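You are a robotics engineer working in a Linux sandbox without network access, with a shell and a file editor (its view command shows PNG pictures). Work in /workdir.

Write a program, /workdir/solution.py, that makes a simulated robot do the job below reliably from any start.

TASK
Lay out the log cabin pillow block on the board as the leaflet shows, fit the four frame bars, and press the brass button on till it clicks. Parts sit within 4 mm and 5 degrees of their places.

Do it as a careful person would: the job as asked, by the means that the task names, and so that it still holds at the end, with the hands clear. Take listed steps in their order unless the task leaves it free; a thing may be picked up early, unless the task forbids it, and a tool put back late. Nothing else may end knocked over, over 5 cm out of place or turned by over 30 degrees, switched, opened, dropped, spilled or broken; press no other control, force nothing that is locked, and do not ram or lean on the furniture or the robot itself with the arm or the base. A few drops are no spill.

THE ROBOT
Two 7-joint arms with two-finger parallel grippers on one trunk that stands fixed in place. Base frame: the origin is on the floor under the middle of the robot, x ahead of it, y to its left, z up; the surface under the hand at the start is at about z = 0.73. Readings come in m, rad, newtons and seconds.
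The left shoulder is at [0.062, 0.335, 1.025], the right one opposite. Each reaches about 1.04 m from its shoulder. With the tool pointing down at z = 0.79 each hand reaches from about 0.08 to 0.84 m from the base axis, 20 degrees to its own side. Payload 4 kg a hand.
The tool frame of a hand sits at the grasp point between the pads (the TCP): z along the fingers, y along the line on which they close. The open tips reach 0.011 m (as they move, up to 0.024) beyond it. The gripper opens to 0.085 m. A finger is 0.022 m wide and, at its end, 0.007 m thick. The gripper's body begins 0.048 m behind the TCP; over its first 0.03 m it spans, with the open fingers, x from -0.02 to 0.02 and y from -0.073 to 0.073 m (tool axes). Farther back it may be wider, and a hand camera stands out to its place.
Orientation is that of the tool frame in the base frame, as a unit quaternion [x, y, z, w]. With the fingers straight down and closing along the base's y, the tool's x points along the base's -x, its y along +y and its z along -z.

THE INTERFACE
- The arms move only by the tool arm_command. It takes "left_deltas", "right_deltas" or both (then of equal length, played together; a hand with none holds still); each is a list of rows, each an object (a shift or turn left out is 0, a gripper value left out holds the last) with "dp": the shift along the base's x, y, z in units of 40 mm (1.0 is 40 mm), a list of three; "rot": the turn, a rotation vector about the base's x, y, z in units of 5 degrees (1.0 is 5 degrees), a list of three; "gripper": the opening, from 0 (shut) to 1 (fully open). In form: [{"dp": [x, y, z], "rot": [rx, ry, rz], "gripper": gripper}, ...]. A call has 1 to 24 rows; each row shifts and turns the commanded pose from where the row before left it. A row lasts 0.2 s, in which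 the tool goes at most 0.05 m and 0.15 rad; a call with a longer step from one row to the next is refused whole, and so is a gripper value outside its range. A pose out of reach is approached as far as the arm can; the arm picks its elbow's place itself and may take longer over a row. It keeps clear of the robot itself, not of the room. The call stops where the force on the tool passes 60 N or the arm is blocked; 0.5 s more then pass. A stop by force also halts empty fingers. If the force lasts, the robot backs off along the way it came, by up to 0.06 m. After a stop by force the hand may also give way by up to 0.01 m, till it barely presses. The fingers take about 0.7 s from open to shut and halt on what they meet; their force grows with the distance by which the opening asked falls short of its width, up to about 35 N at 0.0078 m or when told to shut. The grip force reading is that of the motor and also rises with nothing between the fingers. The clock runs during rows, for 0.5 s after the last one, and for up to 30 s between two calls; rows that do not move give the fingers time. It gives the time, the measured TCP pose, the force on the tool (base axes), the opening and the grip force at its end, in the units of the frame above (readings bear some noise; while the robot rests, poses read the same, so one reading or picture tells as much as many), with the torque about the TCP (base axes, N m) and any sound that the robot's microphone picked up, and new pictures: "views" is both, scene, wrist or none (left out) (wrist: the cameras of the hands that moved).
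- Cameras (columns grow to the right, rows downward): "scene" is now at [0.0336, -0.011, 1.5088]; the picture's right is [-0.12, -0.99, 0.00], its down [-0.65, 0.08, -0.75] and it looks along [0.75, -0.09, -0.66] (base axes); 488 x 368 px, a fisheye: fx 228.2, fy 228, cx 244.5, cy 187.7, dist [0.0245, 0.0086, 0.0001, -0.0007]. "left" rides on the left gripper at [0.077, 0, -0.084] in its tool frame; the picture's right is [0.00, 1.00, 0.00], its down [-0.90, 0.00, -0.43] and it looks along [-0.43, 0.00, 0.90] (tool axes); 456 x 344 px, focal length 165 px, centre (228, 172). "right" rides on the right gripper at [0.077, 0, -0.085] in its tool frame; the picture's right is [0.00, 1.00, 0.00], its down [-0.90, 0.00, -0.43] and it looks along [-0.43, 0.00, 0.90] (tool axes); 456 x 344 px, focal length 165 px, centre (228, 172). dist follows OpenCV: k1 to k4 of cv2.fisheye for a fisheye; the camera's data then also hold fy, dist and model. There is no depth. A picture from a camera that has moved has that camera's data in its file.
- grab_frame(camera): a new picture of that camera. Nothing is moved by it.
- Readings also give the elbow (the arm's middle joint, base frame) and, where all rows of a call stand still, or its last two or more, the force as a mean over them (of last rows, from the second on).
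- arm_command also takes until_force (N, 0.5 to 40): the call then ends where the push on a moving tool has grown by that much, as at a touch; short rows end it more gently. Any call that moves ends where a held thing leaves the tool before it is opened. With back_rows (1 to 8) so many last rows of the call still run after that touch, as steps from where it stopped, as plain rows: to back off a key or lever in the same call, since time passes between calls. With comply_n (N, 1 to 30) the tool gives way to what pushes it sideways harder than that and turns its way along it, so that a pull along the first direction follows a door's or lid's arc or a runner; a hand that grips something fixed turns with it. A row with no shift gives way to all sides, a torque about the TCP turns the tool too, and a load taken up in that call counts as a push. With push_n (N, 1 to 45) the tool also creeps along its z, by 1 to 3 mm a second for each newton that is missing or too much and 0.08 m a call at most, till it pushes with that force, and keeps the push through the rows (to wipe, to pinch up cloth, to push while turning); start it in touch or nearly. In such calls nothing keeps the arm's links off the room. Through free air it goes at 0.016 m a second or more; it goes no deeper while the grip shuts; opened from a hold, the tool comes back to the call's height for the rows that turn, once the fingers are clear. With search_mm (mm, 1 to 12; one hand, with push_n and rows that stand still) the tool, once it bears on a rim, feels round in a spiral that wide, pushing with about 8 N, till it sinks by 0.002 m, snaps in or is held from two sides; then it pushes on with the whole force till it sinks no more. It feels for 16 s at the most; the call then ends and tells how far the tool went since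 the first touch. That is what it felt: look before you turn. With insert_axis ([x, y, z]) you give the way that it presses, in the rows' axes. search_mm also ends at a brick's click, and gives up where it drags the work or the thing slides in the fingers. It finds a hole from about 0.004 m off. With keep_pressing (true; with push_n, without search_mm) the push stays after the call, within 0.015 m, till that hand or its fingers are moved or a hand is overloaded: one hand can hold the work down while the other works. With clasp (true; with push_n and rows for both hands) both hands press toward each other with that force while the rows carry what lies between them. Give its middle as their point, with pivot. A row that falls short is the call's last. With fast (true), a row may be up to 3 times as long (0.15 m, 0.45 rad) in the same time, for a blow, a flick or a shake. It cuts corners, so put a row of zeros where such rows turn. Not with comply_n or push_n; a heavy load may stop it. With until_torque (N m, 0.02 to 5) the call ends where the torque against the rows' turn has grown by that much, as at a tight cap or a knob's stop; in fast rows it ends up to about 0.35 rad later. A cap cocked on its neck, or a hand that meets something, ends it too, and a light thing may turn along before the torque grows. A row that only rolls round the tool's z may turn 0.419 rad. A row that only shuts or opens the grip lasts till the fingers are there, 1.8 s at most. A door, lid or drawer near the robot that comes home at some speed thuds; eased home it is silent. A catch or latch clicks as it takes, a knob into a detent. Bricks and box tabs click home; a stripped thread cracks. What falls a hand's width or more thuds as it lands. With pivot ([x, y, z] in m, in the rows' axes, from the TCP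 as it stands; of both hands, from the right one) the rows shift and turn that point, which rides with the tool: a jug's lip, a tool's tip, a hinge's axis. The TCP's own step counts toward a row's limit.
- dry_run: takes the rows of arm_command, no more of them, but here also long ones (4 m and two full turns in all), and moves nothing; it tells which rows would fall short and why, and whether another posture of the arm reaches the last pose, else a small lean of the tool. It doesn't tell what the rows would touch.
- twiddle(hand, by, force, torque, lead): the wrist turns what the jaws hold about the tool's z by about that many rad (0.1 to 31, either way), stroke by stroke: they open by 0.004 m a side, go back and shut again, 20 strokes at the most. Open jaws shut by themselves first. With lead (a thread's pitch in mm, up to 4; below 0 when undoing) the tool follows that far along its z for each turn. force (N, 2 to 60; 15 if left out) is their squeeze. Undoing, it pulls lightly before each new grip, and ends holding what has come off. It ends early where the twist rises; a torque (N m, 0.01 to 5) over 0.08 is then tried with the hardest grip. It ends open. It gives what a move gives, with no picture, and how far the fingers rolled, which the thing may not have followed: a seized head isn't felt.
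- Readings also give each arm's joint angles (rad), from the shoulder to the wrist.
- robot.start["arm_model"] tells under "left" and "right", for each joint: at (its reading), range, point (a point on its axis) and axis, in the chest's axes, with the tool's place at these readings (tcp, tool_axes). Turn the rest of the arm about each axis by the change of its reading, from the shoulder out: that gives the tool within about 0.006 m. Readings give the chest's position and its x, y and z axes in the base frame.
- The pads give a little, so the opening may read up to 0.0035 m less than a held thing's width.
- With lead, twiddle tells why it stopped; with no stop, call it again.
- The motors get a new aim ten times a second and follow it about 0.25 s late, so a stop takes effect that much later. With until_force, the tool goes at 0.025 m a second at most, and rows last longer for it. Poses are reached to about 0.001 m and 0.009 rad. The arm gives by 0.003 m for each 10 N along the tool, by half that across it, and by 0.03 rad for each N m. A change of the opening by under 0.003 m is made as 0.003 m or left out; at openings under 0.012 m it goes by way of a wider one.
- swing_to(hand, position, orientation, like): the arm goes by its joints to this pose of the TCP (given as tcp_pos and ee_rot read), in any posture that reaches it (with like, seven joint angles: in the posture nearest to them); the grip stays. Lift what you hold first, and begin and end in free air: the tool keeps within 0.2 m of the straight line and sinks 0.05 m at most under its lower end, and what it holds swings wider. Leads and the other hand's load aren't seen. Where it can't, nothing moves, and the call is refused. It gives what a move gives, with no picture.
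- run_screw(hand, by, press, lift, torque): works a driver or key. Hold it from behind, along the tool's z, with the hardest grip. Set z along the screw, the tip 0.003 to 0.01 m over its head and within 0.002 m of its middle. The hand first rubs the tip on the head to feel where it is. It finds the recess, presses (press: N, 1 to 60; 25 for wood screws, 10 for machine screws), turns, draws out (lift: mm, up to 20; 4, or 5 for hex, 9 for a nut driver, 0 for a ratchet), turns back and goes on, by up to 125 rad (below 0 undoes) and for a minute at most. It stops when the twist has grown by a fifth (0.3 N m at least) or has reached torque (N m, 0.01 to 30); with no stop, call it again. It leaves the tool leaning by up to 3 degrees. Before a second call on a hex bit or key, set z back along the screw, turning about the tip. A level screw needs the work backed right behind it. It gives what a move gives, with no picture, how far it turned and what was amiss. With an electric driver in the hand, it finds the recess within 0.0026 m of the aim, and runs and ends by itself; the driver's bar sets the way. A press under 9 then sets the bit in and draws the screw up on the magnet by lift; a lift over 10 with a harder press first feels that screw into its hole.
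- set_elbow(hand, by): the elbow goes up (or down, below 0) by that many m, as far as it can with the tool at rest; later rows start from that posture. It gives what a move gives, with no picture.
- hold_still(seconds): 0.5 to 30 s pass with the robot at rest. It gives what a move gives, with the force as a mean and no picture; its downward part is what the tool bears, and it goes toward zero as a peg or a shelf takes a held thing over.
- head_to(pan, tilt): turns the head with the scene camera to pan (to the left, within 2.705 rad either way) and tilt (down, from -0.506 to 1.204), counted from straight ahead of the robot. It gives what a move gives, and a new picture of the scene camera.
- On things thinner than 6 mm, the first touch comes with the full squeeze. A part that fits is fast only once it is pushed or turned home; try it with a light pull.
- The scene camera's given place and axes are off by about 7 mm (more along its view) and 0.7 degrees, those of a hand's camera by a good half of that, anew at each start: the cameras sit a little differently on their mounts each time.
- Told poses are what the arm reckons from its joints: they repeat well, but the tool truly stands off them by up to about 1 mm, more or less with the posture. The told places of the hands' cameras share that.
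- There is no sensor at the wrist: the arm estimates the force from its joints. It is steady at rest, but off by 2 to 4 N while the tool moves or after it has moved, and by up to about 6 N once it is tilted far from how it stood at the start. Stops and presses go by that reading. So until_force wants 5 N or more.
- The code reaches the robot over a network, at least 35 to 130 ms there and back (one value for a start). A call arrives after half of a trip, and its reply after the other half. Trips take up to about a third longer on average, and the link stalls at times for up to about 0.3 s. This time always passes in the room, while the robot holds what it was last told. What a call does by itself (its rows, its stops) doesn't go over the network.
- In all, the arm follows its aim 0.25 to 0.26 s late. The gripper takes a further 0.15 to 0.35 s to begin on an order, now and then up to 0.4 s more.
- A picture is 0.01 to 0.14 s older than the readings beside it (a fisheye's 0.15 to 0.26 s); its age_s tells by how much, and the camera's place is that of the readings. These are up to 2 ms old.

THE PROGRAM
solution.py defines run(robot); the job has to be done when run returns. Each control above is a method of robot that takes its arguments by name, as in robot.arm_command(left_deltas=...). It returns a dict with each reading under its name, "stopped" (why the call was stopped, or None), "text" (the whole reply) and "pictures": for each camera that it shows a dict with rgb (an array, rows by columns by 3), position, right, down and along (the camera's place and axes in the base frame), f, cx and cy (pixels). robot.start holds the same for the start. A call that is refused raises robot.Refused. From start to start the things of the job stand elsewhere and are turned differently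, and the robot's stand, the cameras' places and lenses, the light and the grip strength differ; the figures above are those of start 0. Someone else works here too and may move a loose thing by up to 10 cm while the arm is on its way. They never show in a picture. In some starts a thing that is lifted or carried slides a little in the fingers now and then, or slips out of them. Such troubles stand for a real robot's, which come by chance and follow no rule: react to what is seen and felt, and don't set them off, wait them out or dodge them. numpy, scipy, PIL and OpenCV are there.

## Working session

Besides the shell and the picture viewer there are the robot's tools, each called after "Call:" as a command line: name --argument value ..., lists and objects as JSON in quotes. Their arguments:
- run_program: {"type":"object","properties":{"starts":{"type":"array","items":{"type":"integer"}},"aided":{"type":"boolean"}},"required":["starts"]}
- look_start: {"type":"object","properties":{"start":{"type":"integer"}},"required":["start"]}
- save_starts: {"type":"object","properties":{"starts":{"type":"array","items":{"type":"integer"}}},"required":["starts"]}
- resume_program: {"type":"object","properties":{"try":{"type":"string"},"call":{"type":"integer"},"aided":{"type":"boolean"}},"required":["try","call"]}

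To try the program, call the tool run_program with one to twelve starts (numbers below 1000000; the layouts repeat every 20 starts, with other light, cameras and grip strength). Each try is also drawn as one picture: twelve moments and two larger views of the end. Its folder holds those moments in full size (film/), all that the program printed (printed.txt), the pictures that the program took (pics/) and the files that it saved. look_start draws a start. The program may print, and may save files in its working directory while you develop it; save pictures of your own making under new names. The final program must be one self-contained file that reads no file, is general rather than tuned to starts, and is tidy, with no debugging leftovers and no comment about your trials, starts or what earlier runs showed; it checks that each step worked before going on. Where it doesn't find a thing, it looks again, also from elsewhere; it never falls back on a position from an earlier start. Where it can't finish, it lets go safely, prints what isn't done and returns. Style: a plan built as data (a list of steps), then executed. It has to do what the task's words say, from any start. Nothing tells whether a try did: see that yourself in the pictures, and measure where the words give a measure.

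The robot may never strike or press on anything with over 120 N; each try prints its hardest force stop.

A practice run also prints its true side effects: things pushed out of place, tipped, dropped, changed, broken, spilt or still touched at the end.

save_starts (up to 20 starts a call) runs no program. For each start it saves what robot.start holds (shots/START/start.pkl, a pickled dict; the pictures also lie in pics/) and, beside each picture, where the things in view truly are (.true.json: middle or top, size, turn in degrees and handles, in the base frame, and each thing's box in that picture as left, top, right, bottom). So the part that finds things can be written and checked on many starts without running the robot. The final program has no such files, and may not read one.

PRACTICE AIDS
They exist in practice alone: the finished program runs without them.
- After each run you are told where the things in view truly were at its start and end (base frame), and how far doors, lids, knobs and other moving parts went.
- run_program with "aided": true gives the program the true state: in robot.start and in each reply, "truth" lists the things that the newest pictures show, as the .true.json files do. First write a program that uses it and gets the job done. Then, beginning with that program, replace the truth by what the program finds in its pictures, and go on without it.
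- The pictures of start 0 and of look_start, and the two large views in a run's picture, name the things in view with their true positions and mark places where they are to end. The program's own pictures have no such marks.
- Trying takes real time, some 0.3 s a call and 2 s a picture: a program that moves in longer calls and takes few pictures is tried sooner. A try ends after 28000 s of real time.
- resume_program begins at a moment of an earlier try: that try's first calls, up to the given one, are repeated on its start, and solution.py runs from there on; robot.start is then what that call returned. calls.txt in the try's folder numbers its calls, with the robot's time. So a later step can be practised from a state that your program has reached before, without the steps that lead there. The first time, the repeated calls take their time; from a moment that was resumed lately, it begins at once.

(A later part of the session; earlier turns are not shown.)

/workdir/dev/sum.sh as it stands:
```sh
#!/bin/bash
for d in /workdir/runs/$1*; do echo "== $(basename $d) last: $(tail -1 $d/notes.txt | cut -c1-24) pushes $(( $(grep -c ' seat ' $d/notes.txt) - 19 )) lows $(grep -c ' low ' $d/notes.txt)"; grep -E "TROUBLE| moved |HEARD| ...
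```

Call:
run_program --starts '[220,222,223,226,229]' --aided true

```text
start 220: the program ran to its end; ended at 1237 s after 486 calls; force stops 0; side effects: none; picture: runs/040_start220/film.png
truly, at the start (base frame, m): patchwork board middle [0.412, 0.049, 0.748], turned -90.0 degrees; middle patch middle [0.319, -0.172, 0.745], turned -3.0 degrees; short calico strip middle [0.416, 0.247, 0.745], turned -90.0 degrees; long calico strip middle [0.26, 0.438, 0.745], turned -90.0 degrees; short calico strip middle [0.27, -0.265, 0.745], turned -89.0 degrees; long calico strip middle [0.424, -0.166, 0.745], turned -89.0 degrees; short calico strip middle [0.312, 0.274, 0.745], turned -90.0 degrees; long calico strip middle [0.312, 0.413, 0.745], turned -90.0 degrees; short calico strip middle [0.427, -0.305, 0.745], turned -89.0 degrees; long calico strip middle [0.323, -0.294, 0.745], turned -89.0 degrees; short calico strip middle [0.26, 0.3, 0.745], turned -90.0 degrees; long calico strip middle [0.416, 0.387, 0.745], turned -90.0 degrees; short calico strip middle [0.374, -0.273, 0.745], turned -89.0 degrees; long calico strip middle [0.364, 0.35, 0.745], turned -90.0 degrees; frame bar middle [0.468, 0.35, 0.746], turned -90.0 degrees; frame bar middle [0.478, -0.241, 0.746], turned -89.0 degrees
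truly, at the end (base frame, m): patchwork board middle [0.412, 0.049, 0.748], turned -90.0 degrees; middle patch middle [0.413, 0.049, 0.75], turned 0.0 degrees; short calico strip middle [0.412, 0.012, 0.75], turned 0.0 degrees; long calico strip middle [0.376, 0.036, 0.75], turned -90.0 degrees; short calico strip middle [0.4, 0.085, 0.75], turned 0.0 degrees; long calico strip middle [0.449, 0.048, 0.75], turned -90.0 degrees; short calico strip middle [0.412, -0.014, 0.75], turned -1.0 degrees; long calico strip middle [0.349, 0.037, 0.75], turned -90.0 degrees; short calico strip middle [0.4, 0.112, 0.75], turned 179.0 degrees; long calico strip middle [0.475, 0.049, 0.75], turned -90.0 degrees; short calico strip middle [0.411, -0.04, 0.75], turned 180.0 degrees; long calico strip middle [0.323, 0.035, 0.75], turned -90.0 degrees; short calico strip middle [0.4, 0.138, 0.75], turned 180.0 degrees; long calico strip middle [0.501, 0.047, 0.75], turned -90.0 degrees; frame bar middle [0.3, 0.039, 0.751], turned -90.0 degrees; frame bar middle [0.403, 0.162, 0.751], turned 180.0 degrees
['PRINT All done.'] troubles 4 moved 3

start 222: the program ran to its end; ended at 1918 s after 772 calls; force stops 0; side effects: none; picture: runs/040_start222/film.png
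truly, at the start (base frame, m): patchwork board middle [0.546, 0.06, 0.748], turned -92.0 degrees; middle patch middle [0.419, -0.155, 0.745], turned -90.0 degrees; short calico strip middle [0.566, 0.247, 0.745], turned -90.0 degrees; long calico strip middle [0.41, 0.438, 0.745], turned -90.0 degrees; short calico strip middle [0.41, -0.27, 0.745], turned -90.0 degrees; long calico strip middle [0.566, -0.174, 0.745], turned -90.0 degrees; short calico strip middle [0.462, 0.274, 0.745], turned -90.0 degrees; long calico strip middle [0.462, 0.413, 0.745], turned -90.0 degrees; short calico strip middle [0.566, -0.313, 0.745], turned -90.0 degrees; long calico strip middle [0.462, -0.3, 0.745], turned -90.0 degrees; short calico strip middle [0.41, 0.3, 0.745], turned -90.0 degrees; long calico strip middle [0.566, 0.387, 0.745], turned -90.0 degrees; short calico strip middle [0.514, -0.28, 0.745], turned -90.0 degrees; long calico strip middle [0.514, 0.35, 0.745], turned -90.0 degrees; frame bar middle [0.618, 0.35, 0.746], turned -90.0 degrees; frame bar middle [0.739, -0.28, 0.739], turned -90.0 degrees
truly, at the end (base frame, m): patchwork board middle [0.49, 0.05, 0.748], turned -93.0 degrees; middle patch middle [0.49, 0.051, 0.75], turned -93.0 degrees; short calico strip middle [0.488, 0.014, 0.75], turned -3.0 degrees; long calico strip middle [0.453, 0.04, 0.75], turned -93.0 degrees; short calico strip middle [0.48, 0.088, 0.75], turned 177.0 degrees; long calico strip middle [0.527, 0.049, 0.75], turned -93.0 degrees; short calico strip middle [0.486, -0.012, 0.75], turned -3.0 degrees; long calico strip middle [0.427, 0.041, 0.75], turned -94.0 degrees; short calico strip middle [0.481, 0.114, 0.75], turned 177.0 degrees; long calico strip middle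 [0.553, 0.047, 0.75], turned -93.0 degrees; short calico strip middle [0.484, -0.039, 0.75], turned -3.0 degrees; long calico strip middle [0.4, 0.043, 0.75], turned -94.0 degrees; short calico strip middle [0.482, 0.14, 0.75], turned 177.0 degrees; long calico strip middle [0.578, 0.045, 0.75], turned -93.0 degrees; frame bar middle [0.604, 0.054, 0.751], turned -94.0 degrees; frame bar middle [0.376, 0.047, 0.751], turned -93.0 degrees
['PRINT All done.'] troubles 20 moved 9

start 223: the program ran to its end; ended at 2476 s after 818 calls; force stops 0; side effects: lc bar2 on the floor; picture: runs/040_start223/film.png
truly, at the start (base frame, m): patchwork board middle [0.424, 0.057, 0.748], turned -89.0 degrees; middle patch middle [0.352, -0.164, 0.745], turned -54.0 degrees; short calico strip middle [0.466, 0.247, 0.745], turned -90.0 degrees; long calico strip middle [0.31, 0.438, 0.745], turned -90.0 degrees; short calico strip middle [0.31, -0.27, 0.745], turned -90.0 degrees; long calico strip middle [0.466, -0.174, 0.745], turned -90.0 degrees; short calico strip middle [0.362, 0.274, 0.745], turned -90.0 degrees; long calico strip middle [0.362, 0.413, 0.745], turned -90.0 degrees; short calico strip middle [0.466, -0.313, 0.745], turned -90.0 degrees; long calico strip middle [0.362, -0.3, 0.745], turned -90.0 degrees; short calico strip middle [0.31, 0.3, 0.745], turned -90.0 degrees; long calico strip middle [0.466, 0.387, 0.745], turned -90.0 degrees; short calico strip middle [0.414, -0.28, 0.745], turned -90.0 degrees; long calico strip middle [0.414, 0.35, 0.745], turned -90.0 degrees; frame bar middle [0.518, 0.35, 0.746], turned -90.0 degrees; frame bar middle [0.518, -0.25, 0.746], turned -90.0 degrees
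truly, at the end (base frame, m): patchwork board middle [0.378, 0.033, 0.748], turned -89.0 degrees; middle patch middle [0.378, 0.033, 0.75], turned -89.0 degrees; short calico strip middle [0.378, -0.004, 0.75], turned 1.0 degrees; long calico strip middle [0.342, 0.019, 0.75], turned -89.0 degrees; short calico strip middle [0.365, 0.069, 0.75], turned -179.0 degrees; long calico strip middle [0.415, 0.034, 0.75], turned -89.0 degrees; short calico strip middle [0.379, -0.03, 0.75], turned 1.0 degrees; long calico strip middle [0.315, 0.019, 0.75], turned -89.0 degrees; short calico strip middle [0.363, 0.095, 0.75], turned -179.0 degrees; long calico strip middle [0.441, 0.034, 0.75], turned -89.0 degrees; short calico strip middle [0.38, -0.056, 0.75], turned 1.0 degrees; long calico strip middle [0.289, 0.018, 0.75], turned -89.0 degrees; short calico strip middle [0.363, 0.121, 0.75], turned -179.0 degrees; long calico strip middle [0.467, 0.035, 0.75], turned -89.0 degrees; frame bar middle [0.391, -0.079, 0.751], turned 1.0 degrees; frame bar middle [0.491, 0.046, 0.751], turned -89.0 degrees
['PRINT Not done: frame bar, brass button'] troubles 31 moved 5

start 226: the program ran to its end; ended at 1755 s after 745 calls; force stops 0; side effects: none; picture: runs/040_start226/film.png
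truly, at the start (base frame, m): patchwork board middle [0.529, 0.057, 0.748], turned -88.0 degrees; middle patch middle [0.437, -0.159, 0.745], turned -159.0 degrees; short calico strip middle [0.575, 0.246, 0.745], turned -89.0 degrees; long calico strip middle [0.417, 0.435, 0.745], turned -89.0 degrees; short calico strip middle [0.41, -0.27, 0.745], turned -90.0 degrees; long calico strip middle [0.566, -0.174, 0.745], turned -90.0 degrees; short calico strip middle [0.471, 0.272, 0.745], turned -89.0 degrees; long calico strip middle [0.469, 0.411, 0.745], turned -89.0 degrees; short calico strip middle [0.566, -0.313, 0.745], turned -90.0 degrees; long calico strip middle [0.462, -0.3, 0.745], turned -90.0 degrees; short calico strip middle [0.419, 0.297, 0.745], turned -89.0 degrees; long calico strip middle [0.574, 0.386, 0.745], turned -89.0 degrees; short calico strip middle [0.514, -0.28, 0.745], turned -90.0 degrees; long calico strip middle [0.522, 0.348, 0.745], turned -89.0 degrees; frame bar middle [0.626, 0.349, 0.746], turned -89.0 degrees; frame bar middle [0.641, -0.245, 0.746], turned -81.0 degrees
truly, at the end (base frame, m): patchwork board middle [0.532, 0.058, 0.748], turned -88.0 degrees; middle patch middle [0.532, 0.058, 0.75], turned -179.0 degrees; short calico strip middle [0.532, 0.022, 0.75], turned 2.0 degrees; long calico strip middle [0.495, 0.045, 0.75], turned -88.0 degrees; short calico strip middle [0.517, 0.096, 0.75], turned -178.0 degrees; long calico strip middle [0.568, 0.06, 0.75], turned -89.0 degrees; short calico strip middle [0.533, -0.004, 0.75], turned 2.0 degrees; long calico strip middle [0.469, 0.044, 0.75], turned -89.0 degrees; short calico strip middle [0.516, 0.121, 0.75], turned -178.0 degrees; long calico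 strip middle [0.594, 0.06, 0.75], turned -89.0 degrees; short calico strip middle [0.533, -0.031, 0.75], turned 2.0 degrees; long calico strip middle [0.442, 0.043, 0.75], turned -88.0 degrees; short calico strip middle [0.515, 0.147, 0.75], turned -178.0 degrees; long calico strip middle [0.62, 0.061, 0.75], turned -88.0 degrees; frame bar middle [0.645, 0.072, 0.751], turned -89.0 degrees; frame bar middle [0.546, -0.055, 0.751], turned -178.0 degrees
['PRINT All done.'] troubles 11 moved 6

start 229: the program ran to its end; ended at 1573 s after 653 calls; force stops 0; side effects: none; picture: runs/040_start229/film.png
truly, at the start (base frame, m): patchwork board middle [0.448, 0.052, 0.748], turned -91.0 degrees; middle patch middle [0.32, -0.151, 0.745], turned -93.0 degrees; short calico strip middle [0.465, 0.244, 0.745], turned -87.0 degrees; long calico strip middle [0.299, 0.426, 0.745], turned -87.0 degrees; short calico strip middle [0.305, -0.254, 0.745], turned -94.0 degrees; long calico strip middle [0.466, -0.177, 0.745], turned -93.0 degrees; short calico strip middle [0.36, 0.266, 0.745], turned -87.0 degrees; long calico strip middle [0.352, 0.404, 0.745], turned -87.0 degrees; short calico strip middle [0.459, -0.315, 0.745], turned -93.0 degrees; long calico strip middle [0.356, -0.298, 0.745], turned -93.0 degrees; short calico strip middle [0.306, 0.289, 0.745], turned -87.0 degrees; long calico strip middle [0.457, 0.384, 0.745], turned -87.0 degrees; short calico strip middle [0.409, -0.28, 0.745], turned -93.0 degrees; long calico strip middle [0.407, 0.344, 0.745], turned -87.0 degrees; frame bar middle [0.511, 0.35, 0.746], turned -87.0 degrees; frame bar middle [0.514, -0.255, 0.746], turned -93.0 degrees
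truly, at the end (base frame, m): 
['PRINT All done.'] troubles 10 moved 6
```

```bash
cd /workdir; dev/sum.sh 040 110 200 | grep -E "==|TROUBLE|HEARD" | grep -v "INJECTED\|HEARD None STOP.*held thing" | cut -c1-110
```

```text
== 040_start220 last: PRINT All done. pushes 22 lows 18
== 040_start222 last: PRINT All done. pushes 45 lows 18
14 r t1221 c485 TROUBLE the right arm stopped: stopped in row 4 (right hand): the held thing left the tool; th
16 r t1622 c632 TROUBLE the frame bar is nowhere to be seen #238
17 r t1713 c674 TROUBLE the right arm stopped: stopped in row 13 (right hand): the held thing left the tool; t
17 r t1725 c679 TROUBLE the fingers met something beside the brass button 
17 r t1736 c684 TROUBLE the fingers met something beside the brass button 
17 r t1747 c690 TROUBLE the fingers met something beside the brass button 
17 r t1763 c697 TROUBLE the brass button lay where the fingers couldn't take it 
17 r t1774 c703 TROUBLE the fingers met something beside the brass button 
17 r t1785 c709 TROUBLE the fingers met something beside the brass button 
17 r t1800 c716 TROUBLE the brass button lay where the fingers couldn't take it 
17 r t1864 c747 TROUBLE the board has been moved #272
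== 040_start223 last: PRINT Not done: frame ba pushes 24 lows 17
   c504 HEARD thud, thud, thud STOP None
16 l t1393 c552 TROUBLE the frame bar is nowhere to be seen None  #191
16 r t1436 c562 TROUBLE the frame bar is nowhere to be seen #192
16 l t1481 c573 TROUBLE the frame bar is nowhere to be seen None  #194
16 r t1527 c584 TROUBLE the frame bar is nowhere to be seen #196
16 l t1580 c597 TROUBLE the frame bar is nowhere to be seen #199
16 r t1623 c608 TROUBLE the frame bar is nowhere to be seen #200
16 l t1676 c621 TROUBLE the frame bar is nowhere to be seen #203
16 r t1719 c632 TROUBLE the frame bar is nowhere to be seen #204
16 l t1765 c643 TROUBLE the frame bar is nowhere to be seen None  #206
16 r t1809 c654 TROUBLE the frame bar is nowhere to be seen #207
16 l t1862 c667 TROUBLE the frame bar is nowhere to be seen #210
16 r t1902 c677 TROUBLE the frame bar is nowhere to be seen #211
16 l t1947 c688 TROUBLE the frame bar is nowhere to be seen None  #213
16 r t1995 c700 TROUBLE the frame bar is nowhere to be seen #215
16 l t2046 c712 TROUBLE the frame bar is nowhere to be seen #217
16 r t2089 c723 TROUBLE the frame bar is nowhere to be seen #218
16 l t2140 c735 TROUBLE the frame bar is nowhere to be seen #220
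16 r t2186 c747 TROUBLE the frame bar is nowhere to be seen #223
16 l t2236 c759 TROUBLE the frame bar is nowhere to be seen #225
16 r t2280 c770 TROUBLE the frame bar is nowhere to be seen #226
16 l t2332 c783 TROUBLE the frame bar is nowhere to be seen #229
16 r t2377 c794 TROUBLE the frame bar is nowhere to be seen #231
16 l t2422 c805 TROUBLE the frame bar is nowhere to be seen None  #233
16 r t2470 c817 TROUBLE the frame bar is nowhere to be seen #235
== 040_start226 last: PRINT All done. pushes 48 lows 27
 4 r t370 c161 TROUBLE the right arm stopped: stopped in row 8 (right hand): the held thing left the tool; the
15 l t1402 c586 TROUBLE the left arm stopped: stopped in row 4 (left hand): the held thing left the tool; the 
15 l t1415 c593 TROUBLE the left arm stopped: stopped in row 4 (left hand): the held thing left the tool; the 
16 r t1513 c651 TROUBLE the frame bar doesn't go onto its pins 
== 040_start229 last: PRINT All done. pushes 35 lows 19
```

```bash
cd /workdir; grep -B9 -A4 "HEARD thud" runs/040_start223/notes.txt | sed -E 's/ [0-9S*]+\/-?[0-9]+\/-?[0-9]+//g' | cut -c1-130; echo; grep -E "^17" runs/040_start222/notes.txt | grep -E "loose|blocked|drag|TROUBLE|shut" | sed 's/[()]//g' | cut -c1-125 | head -24
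```

```text
15 l t1239 c492 loose  [570.9, 365.5, 739.7] yaw 89.9 pitch 0.7 #180
15 l t1239 c492 found  [570.9, 365.5, 739.7] yaw 89.9 pitch 0.7 #180
15 l t1239 c492 crowd 0.00 [0.0, -0.0, 24.9] [-180.0, -0.0, -0.0] #180
15 l t1244 c495 shut   [0.2, 0.5, -0.5] [-0.3, 0.0, 0.0] ('None', [-0.4, -0.5, 2.5], 0.0199)
15 l t1253 c498 held   None ((0.37), 0.84) #181
15 l t1253 c498 board  [1.4, 0.1, -0.0] [0.0, 0.0, 0.2] ((0.74), (264.0)) #181
15 l t1258 c501 low    [0.1, 0.5, 10.6] [0.2, -0.9, -0.1] ('None', [-2.7, -0.4, 8.2], 0.0199)
   c502 DRIFT left [0.3, 0.4, 3.7] [-0.9, -0.3, -0.1]
   c503 DRIFT left [0.4, 0.7, -4.1] [0.0, -0.2, -0.1]
   c504 HEARD thud, thud, thud STOP None
15 l t1264 c504 board  [0.1, 0.2, 0.0] [0.0, 0.0, -0.1] ((0.82), (433.0)) #182
15 l t1264 c504 view   None ((0.7), 0.01) #182
15 l t1264 c504 found  None ((0.7), 0.01) #182
15 r t1292 c512 view   None ((0.41), 0.9) #183

17 r t1674 c654 loose  [410.9, -367.3, 743.1] yaw 0.1 pitch 0.0 [0.91, 736, 1.0, 743, 0.36, 759, 1.0, 742] #245
17 r t1686 c657 loose  [411.3, -367.1, 743.1] yaw 0.2 pitch 0.0 [0.66, 736, 0.99, 743, 0.47, 759, 0.99, 744] #248
17 r t1690 c660 shut   [0.3, 0.6, 0.3] [-0.2, 0.2, 0.1] 'None', [-0.9, 0.7, 0.4], 0.0231
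17 r t1697 c666 TROUBLE INJECTED at 0.22 None 'None', [0.0, 0.9, -0.7], 0.0
17 r t1704 c669 loose  [424.7, -302.6, 743.1] yaw 0.2 pitch 0.0 [0.9, 736, 0.91, 743, 0.42, 759, 0.94, 742] #251
17 r t1708 c672 shut   [0.3, 0.1, -0.2] [-0.0, 0.2, -0.3] 'None', [-1.5, -0.4, 1.0], 0.0231
17 r t1713 c674 TROUBLE the right arm stopped: stopped in row 13 right hand: the held thing left the tool; the commanded pose
17 r t1718 c676 loose  [458.9, -100.7, 754.2] yaw 4.5 pitch 0.0 [0.83, 736, 0.79, 743, 0.57, 759, 0.86, 747] #253
17 r t1725 c679 blocked [-3.5, 0.0, -6.5] [0.0, -0.1, -1.1] 'stopped in row 6 righ', [1.8, 0.6, 3.0], 0.0343
17 r t1725 c679 TROUBLE the fingers met something beside the brass button None 'stopped in row 6 righ', [1.8, 0.6, 3.0], 0.03
17 r t1732 c682 loose  [458.9, -101.9, 751.0] yaw 5.9 pitch 0.0 [0.66, 736, 0.88, 743, 0.67, 759, 0.78, 742] #255
17 r t1736 c684 blocked [-0.6, -0.6, -10.6] [0.0, -0.1, -0.8] 'stopped in row 5 righ', [-2.2, -1.0, 0.9], 0.034
17 r t1736 c684 TROUBLE the fingers met something beside the brass button None 'stopped in row 5 righ', [-2.2, -1.0, 0.9], 0.
17 r t1742 c687 loose  [458.0, -98.9, 739.3] yaw -10.9 pitch -7.0 [0.6, 736, 0.75, 743, 0.61, 759, 0.76, 739] #257
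17 r t1747 c690 blocked [-1.3, -6.2, -20.9] [1.4, 0.1, -1.4] 'stopped in row 4 righ', [-1.9, 0.0, 1.8], 0.0354
17 r t1747 c690 TROUBLE the fingers met something beside the brass button None 'stopped in row 4 righ', [-1.9, 0.0, 1.8], 0.0
17 r t1754 c693 loose  [460.1, -100.9, 754.8] yaw -0.4 pitch 0.0 [0.75, 736, 0.87, 743, 0.7, 759, 0.71, 743] #259
17 r t1763 c697 drag   [-0.1, -18.0, -0.0] [0.0, 0.0, 0.0] 'None', [-0.9, -1.3, 2.8], 0.0
17 r t1763 c697 TROUBLE the brass button lay where the fingers couldn't take it None 'None', [-0.9, -1.3, 2.8], 0.0
17 r t1770 c700 loose  [456.9, -104.8, 743.1] yaw 16.1 pitch -0.0 [0.67, 736, 0.83, 743, 0.57, 759, 0.54, 747] #261
17 r t1774 c703 blocked [-4.3, -0.0, -17.9] [-0.2, 0.4, -0.3] 'stopped in row 4 righ', [1.5, -0.6, 1.9], 0.034
17 r t1774 c703 TROUBLE the fingers met something beside the brass button None 'stopped in row 4 righ', [1.5, -0.6, 1.9], 0.0
17 r t1781 c706 loose  [458.1, -104.5, 743.1] yaw 16.0 pitch -0.0 [0.61, 736, 0.83, 743, 0.68, 759, 0.75, 741] #263
17 r t1785 c709 blocked [-7.1, -0.4, -16.8] [0.3, 0.2, -0.4] 'stopped in row 4 righ', [-0.4, 0.3, 3.2], 0.034
```

```bash
cd /workdir; ls; wc -l src/*.py; cat dev/build.sh; ls runs | tail -12
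```

```text
dev
pics
runs
shots
solution.py
src
start0
   22 src/00_head.py
   73 src/10_kit.py
   72 src/20_geom.py
  194 src/30_hand.py
  144 src/40_shot.py
   96 src/50_board.py
  265 src/60_parts.py
   91 src/70_grips.py
  743 src/80_job.py
 1700 total
#!/bin/bash
cd /workdir; cat "$@" > solution.py; python3 -c "import ast;ast.parse(open('solution.py').read())"
033_start213
034_start213
035_start213
036_start211
037_start211
038_start211
039_start210
040_start220
040_start222
040_start223
040_start226
040_start229
```

```bash
cd /workdir; cat src/00_head.py src/10_kit.py src/20_geom.py src/30_hand.py
```

```text
"""Lays out the log cabin pillow block, fits its four frame bars and presses the brass button on.

The job is the list PLAN, one step for each part in the leaflet's order. Each hand camera is first
calibrated against the board. Every part is then found and measured in pictures, watched while it
is carried, and checked where it was put before the next step begins.

Poses are 4 x 4 matrices in the base frame; lengths are in m and angles in degrees. A part's frame
lies in its middle, with x along its length and z up. The board's frame lies in the middle of its
top, with x away from the robot.
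"""
from contextlib import suppress
from dataclasses import dataclass, field, replace
from itertools import product

import cv2
import numpy as np
from scipy.ndimage import gaussian_filter1d, map_coordinates, rank_filter
from scipy.optimize import differential_evolution, least_squares
from scipy.spatial.transform import Rotation

MM = 0.001

# ---------------------------------------------------------------------------- the kit and the plan

TABLE_Z = 0.73
BOARD_SIDE, BOARD_THICK = 256 * MM, 12 * MM
TRAY_FLOOR = 7 * MM
POST_HEIGHT, DOWEL_HEIGHT = 23.5 * MM, 15 * MM
BLOCK_HEIGHT = 16 * MM


@dataclass(frozen=True)
class Part:
    name: str
    kind: str
    colour: str
    size: tuple
    rounding: float = 0.0
    holes: tuple = ()           # (x, radius) of each hole through it


@dataclass(frozen=True)
class Step:
    action: str
    part: Part
    x: float                    # the place of the middle of the part's underside, in the board's frame
    y: float
    z: float
    turn: float


def strip(name, length):
    return Part(f"{name} strip", "strip", name.split()[1], (length * MM, 26 * MM, BLOCK_HEIGHT), 2.5 * MM)


BOARD = Part("board", "board", "white", (BOARD_SIDE, BOARD_SIDE, BOARD_THICK))
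PATCH = Part("middle patch", "patch", "red", (48 * MM, 48 * MM, BLOCK_HEIGHT), 2.5 * MM, ((0.0, 4.75 * MM),))
BAR = Part("frame bar", "bar", "brown", (225 * MM, 20 * MM, 18 * MM), 0.0,
           ((-80 * MM, 3.65 * MM), (80 * MM, 3.65 * MM)))
BUTTON = Part("brass button", "button", "brass", (24 * MM, 24 * MM, 12 * MM), 1.5 * MM)

PLAN = [Step(action, part, x * MM, y * MM, z * MM, turn) for action, part, x, y, z, turn in [
    ("thread", PATCH, 0, 0, 0, 0),
    ("lay", strip("short yellow", 48), 0, -37, 0, 0),
    ("lay", strip("long yellow", 74), -37, -13, 0, 90),
    ("lay", strip("short teal", 74), -13, 37, 0, 0),
    ("lay", strip("long teal", 100), 37, 0, 0, 90),
    ("lay", strip("short pink", 100), 0, -63, 0, 0),
    ("lay", strip("long pink", 126), -63, -13, 0, 90),
    ("lay", strip("short blue", 126), -13, 63, 0, 0),
    ("lay", strip("long blue", 152), 63, 0, 0, 90),
    ("lay", strip("short white", 152), 0, -89, 0, 0),
    ("lay", strip("long white", 178), -89, -13, 0, 90),
    ("lay", strip("short green", 178), -13, 89, 0, 0),
    ("lay", strip("long green", 204), 89, 0, 0, 90),
    ("fit", BAR, 113, 10, 0, 90),
    ("fit", BAR, 10, -113, 0, 0),
    ("fit", BAR, -113, -10, 0, 90),
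    ("fit", BAR, -10, 113, 0, 0),
    ("press", BUTTON, 0, 0, 16, 0),
]]
# Before the first bar and before the button, all that has been laid is looked over.
CHECKPOINTS = [next(step for step in PLAN if step.action == action) for action in ("fit", "press")]
# (x, y, height) of the post and the dowels.
PINS = np.array([(0.0, 0.0, POST_HEIGHT)] + [(step.x + x * (step.turn == 0), step.y + x * (step.turn == 90), DOWEL_HEIGHT)
                                             for step in PLAN if step.part is BAR for x, _ in BAR.holes])


class Trouble(Exception):
    """A move or a check went wrong; the step may be tried again."""


class Stuck(Exception):
    """The job can't be finished."""


# ---------------------------------------------------------------------------- poses

def shift(x=0.0, y=0.0, z=0.0):
    pose = np.eye(4)
    pose[:3, 3] = x, y, z
    return pose


def turn(x=0.0, y=0.0, z=0.0):
    """The turn by this rotation vector, in degrees."""
    pose = np.eye(4)
    pose[:3, :3] = cv2.Rodrigues(np.radians([x, y, z], dtype=float))[0]
    return pose


def nudge(pose, by):
    """The pose after a shift (mm) and a turn (degrees) in its own axes."""
    return pose @ shift(*np.multiply(by[:3], MM)) @ turn(*by[3:6])


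def inverse(pose):
    return np.linalg.inv(pose)


def carry(pose, points):
    """Points given in the pose's frame, in the frame that the pose is given in."""
    return np.asarray(points, float) @ pose[:3, :3].T + pose[:3, 3]


def turn_between(start, end):
    return Rotation.from_matrix(end[:3, :3] @ start[:3, :3].T).as_rotvec(degrees=True)


def blend(start, end, share):
    pose = turn(*share * turn_between(start, end)) @ start
    pose[:3, 3] = start[:3, 3] + share * (end[:3, 3] - start[:3, 3])
    return pose


def heading(pose):
    return np.degrees(np.arctan2(pose[1, 0], pose[0, 0]))


def wrapped(angle, period=360.0):
    return (angle + period / 2) % period - period / 2


def tilt_of(pose):
    """How far the pose's z axis stands from the vertical."""
    return np.degrees(np.arccos(min(1.0, abs(pose[2, 2]))))


def flat(x, y, z, yaw=0.0):
    return shift(x, y, z) @ turn(z=yaw)


def raised(pose, by):
    return shift(z=by) @ pose


def distance(a, b):
    return float(np.linalg.norm(a[:3, 3] - b[:3, 3]))


def tool_at(x, y, z, yaw, lean=0.0):
    """The tool pointing down, its camera on the side that `yaw` names (0: away from the robot).

    `lean` tips it about the line on which the fingers close; above 0 the wrist goes to the camera's side.
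    """
    return flat(x, y, z, yaw) @ turn(x=180) @ turn(y=-lean)


# ---------------------------------------------------------------------------- the arms

FULL_OPENING = 0.085
FINGER_HALF_WIDTH, FINGER_THICK = 11 * MM, 7 * MM
WRIST_BEHIND_TCP = 0.31
WRIST_RANGE = (0.262, 0.722)    # from the shoulder; nearer than this, the elbow swings far out
MOST_ROWS = 24


def tip_reach(opening):
    """How far the finger tips reach beyond the TCP; they move on an arc."""
    return np.sqrt(0.0575 ** 2 - (opening / 2 - 0.0055) ** 2) - 0.0334


def lowest_tip(tool, opening):
    """The height of the lowest corner of the finger tips."""
    side = opening / 2 + FINGER_THICK
    corners = list(product((-FINGER_HALF_WIDTH, FINGER_HALF_WIDTH), (-side, side), [tip_reach(opening)]))
    return carry(tool, corners)[:, 2].min()


def tips_at(tool, z, opening):
    """The tool moved up or down until its finger tips are at this height."""
    return raised(tool, z - lowest_tip(tool, opening))


def blend_tool(start, end, share):
    """A tool pose between two others. The wrist never turns through its stop, which lies at a heading of 180."""
    swing = heading(end) - heading(start)
    level_end = turn(z=-swing) @ end
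    level_end[:3, 3] = end[:3, 3]
    pose = blend(start, level_end, share)
    pose[:3, :3] = turn(z=share * swing)[:3, :3] @ pose[:3, :3]
    return pose


def way_through(poses, step):
    """Evenly spaced tool poses along these, eased in and out."""
    def rows_for(start, end):
        return max(distance(start, end) / step, np.linalg.norm(turn_between(start, end)) / 6.5, 1e-6)

    marks = np.cumsum([0.0] + [rows_for(*leg) for leg in zip(poses, poses[1:])])
    count = int(np.ceil(marks[-1]))
    speeds = np.ones(count) if count < 3 else np.r_[0.5, np.ones(count - 1), 0.5]
    legs = np.interp(np.cumsum(speeds) / speeds.sum() * marks[-1], marks, range(len(poses))).clip(0, len(poses) - 1 - 1e-9)
    return [blend_tool(poses[int(leg)], poses[int(leg) + 1], leg % 1) for leg in legs]


def row_between(start, end):
    return {"dp": ((end - start)[:3, 3] / 0.04).tolist(), "rot": (turn_between(start, end) / 5).tolist()}


def camera_pose(picture):
    pose = shift(*picture["position"])
    axes = np.column_stack([picture["right"], picture["down"], picture["along"]])
    pose[:3, :3] = Rotation.from_matrix(axes).as_matrix()
    return pose


class Hand:
    """One arm with its gripper and its camera."""

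    def __init__(self, robot, side):
        self.robot, self.side = robot, side
        self.outward = 1 if side == "left" else -1
        self.reply = robot.start
        model = robot.start["arm_model"][side]
        self.shoulder = np.add(model["point"][1], robot.start["chest position"])
        self.aim = shift(*self.read("tcp_pos"))         # the commanded pose
        self.aim[:3, :3] = Rotation.from_matrix(np.transpose(model["tool_axes"])).as_matrix()
        self.told_mount = inverse(self.aim) @ camera_pose(robot.start["pictures"][side])
        self.mount = self.told_mount
        self.board = None           # the board's pose as this arm reckons it
        self.white = None           # the board's colour as this camera sees it
        self.shot = None            # the latest picture
        self.heard = []

    def read(self, name):
        return self.reply[f"{self.side}_{name}"]

    @property
    def pose(self):
        pose = shift(*self.read("tcp_pos"))
        pose[:3, :3] = Rotation.from_quat(self.read("ee_rot")).as_matrix()
        return pose

    @property
    def opening(self):
        return self.read("grip_width")

    def wrist_distance(self, tool):
        return float(np.linalg.norm(carry(tool, [0, 0, -WRIST_BEHIND_TCP]) - self.shoulder))

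    def reaches(self, tool):
        return WRIST_RANGE[0] <= self.wrist_distance(tool) <= WRIST_RANGE[1]

    def can_pass(self, tools):
        """Whether the arm can go from where it is through all these poses."""
        if not all(map(self.reaches, tools)):
            return False
        way = [blend_tool(self.aim, tools[0], share) for share in np.linspace(0, 1, 4)] + tools[1:]
        rows = [row_between(*leg) for leg in zip(way, way[1:])]
        return "would fall short" not in self.robot.dry_run(**{f"{self.side}_deltas": rows})["text"]

    def within_reach(self, tool):
        """The pose slid toward or away from the shoulder as little as the arm needs."""
        for _ in range(100):
            if self.reaches(tool):
                break
            away = carry(tool, [0, 0, -WRIST_BEHIND_TCP])[:2] - self.shoulder[:2]
            sign = 1 if self.wrist_distance(tool) < WRIST_RANGE[0] else -1
            tool = shift(*sign * 5 * MM * away / np.linalg.norm(away)) @ tool
        return tool

    def move(self, *goals, step=0.04, look=False, **options):
        """Goes through the goals, each a pose, a list of poses to pass, or an opening of the fingers.

        Returns whether the move ran to its end; with `look`, self.shot is a picture taken there.
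        """
        rows = []
        for goal in goals:
            if np.isscalar(goal):
                rows.append({"gripper": float(np.clip(goal / FULL_OPENING, 0, 1))})
                continue
            for pose in way_through([self.aim, *(goal if isinstance(goal, list) else [goal])], step):
                rows.append(row_between(self.aim, pose))
                self.aim = pose
        if look:
            rows.append({})
        while rows:
            batch, rows = rows[:MOST_ROWS], rows[MOST_ROWS:]
            self.command(batch, views="wrist" if look and not rows else "none", **options)
            if self.reply["stopped"]:
                return False
        if look:
            self.shot = Shot(self)
        return True

    def command(self, rows, **options):
        self.reply = self.robot.arm_command(**{f"{self.side}_deltas": rows}, **options)
        if "heard" in self.reply:
            self.heard.append(str(self.reply["heard"]))
        if self.reply["stopped"]:
            self.follow(MM)

    def follow(self, slack):
        """Takes the measured pose for the commanded one as far as they differ, as they do after a touch."""
        if np.linalg.norm(turn_between(self.aim, self.pose)) > 1.5:
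            self.aim = self.pose
        gap = (self.pose - self.aim)[:3, 3]
        self.aim = shift(*gap * (np.abs(gap) > slack)) @ self.aim

    def go(self, *goals, **options):
        """A move through free air."""
        if not self.move(*goals, **options):
            raise Trouble(f"the {self.side} arm stopped: {self.reply['stopped']}")
        self.follow(2.5 * MM)

    def settle(self, goal):
        """Takes out most of what the joints' friction has left between the tool and the goal."""
        for _ in range(3):
            if np.linalg.norm((self.pose - goal)[:2, 3]) < 0.45 * MM and abs(turn_between(self.pose, goal)[2]) < 0.25:
                return
            self.aim = blend(self.aim, self.pose, 0.6)
            self.go(goal)

    def unwind(self):
        """Turns the last joint toward the middle of its range, so that all later turns are free."""
        axis = self.robot.start["arm_model"][self.side]["axis"][6]
        quarter = -np.sign(axis[2]) * np.clip(np.degrees(self.read("joint angles")[6]), -90, 90)
        self.command([{"rot": [0, 0, quarter / 5 / 14]}] * 14)
        self.aim = self.pose

    @property
    def drift(self):
        """How far, in rad, the upper arm has twisted or leant back from the posture with the elbow on top."""
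        joints = self.read("joint angles")
        return abs(joints[2]) + 5 * max(0.0, -joints[1])

    def straighten(self):
        """Takes the posture with the elbow on top again; left alone, the joints wander toward their stops."""
        joints, away = self.read("joint angles"), self.aim[:2, 3] - self.shoulder[:2]
        swing = np.sign(self.robot.start["arm_model"][self.side]["axis"][0][2]) * np.arctan2(away[1], away[0])
        with suppress(self.robot.Refused):
            self.reply = self.robot.swing_to(hand=self.side, position=self.aim[:3, 3].tolist(),
                                             orientation=Rotation.from_matrix(self.aim[:3, :3]).as_quat().tolist(),
                                             like=[float(swing), 0.3, 0.0, joints[3], 0.0, 1.0, joints[6]])
            self.follow(2.5 * MM)

    def raise_elbow(self):
        """Stands the elbow above the line from shoulder to wrist, clear of the wall."""
        self.reply = self.robot.set_elbow(hand=self.side, by=0.2)
```

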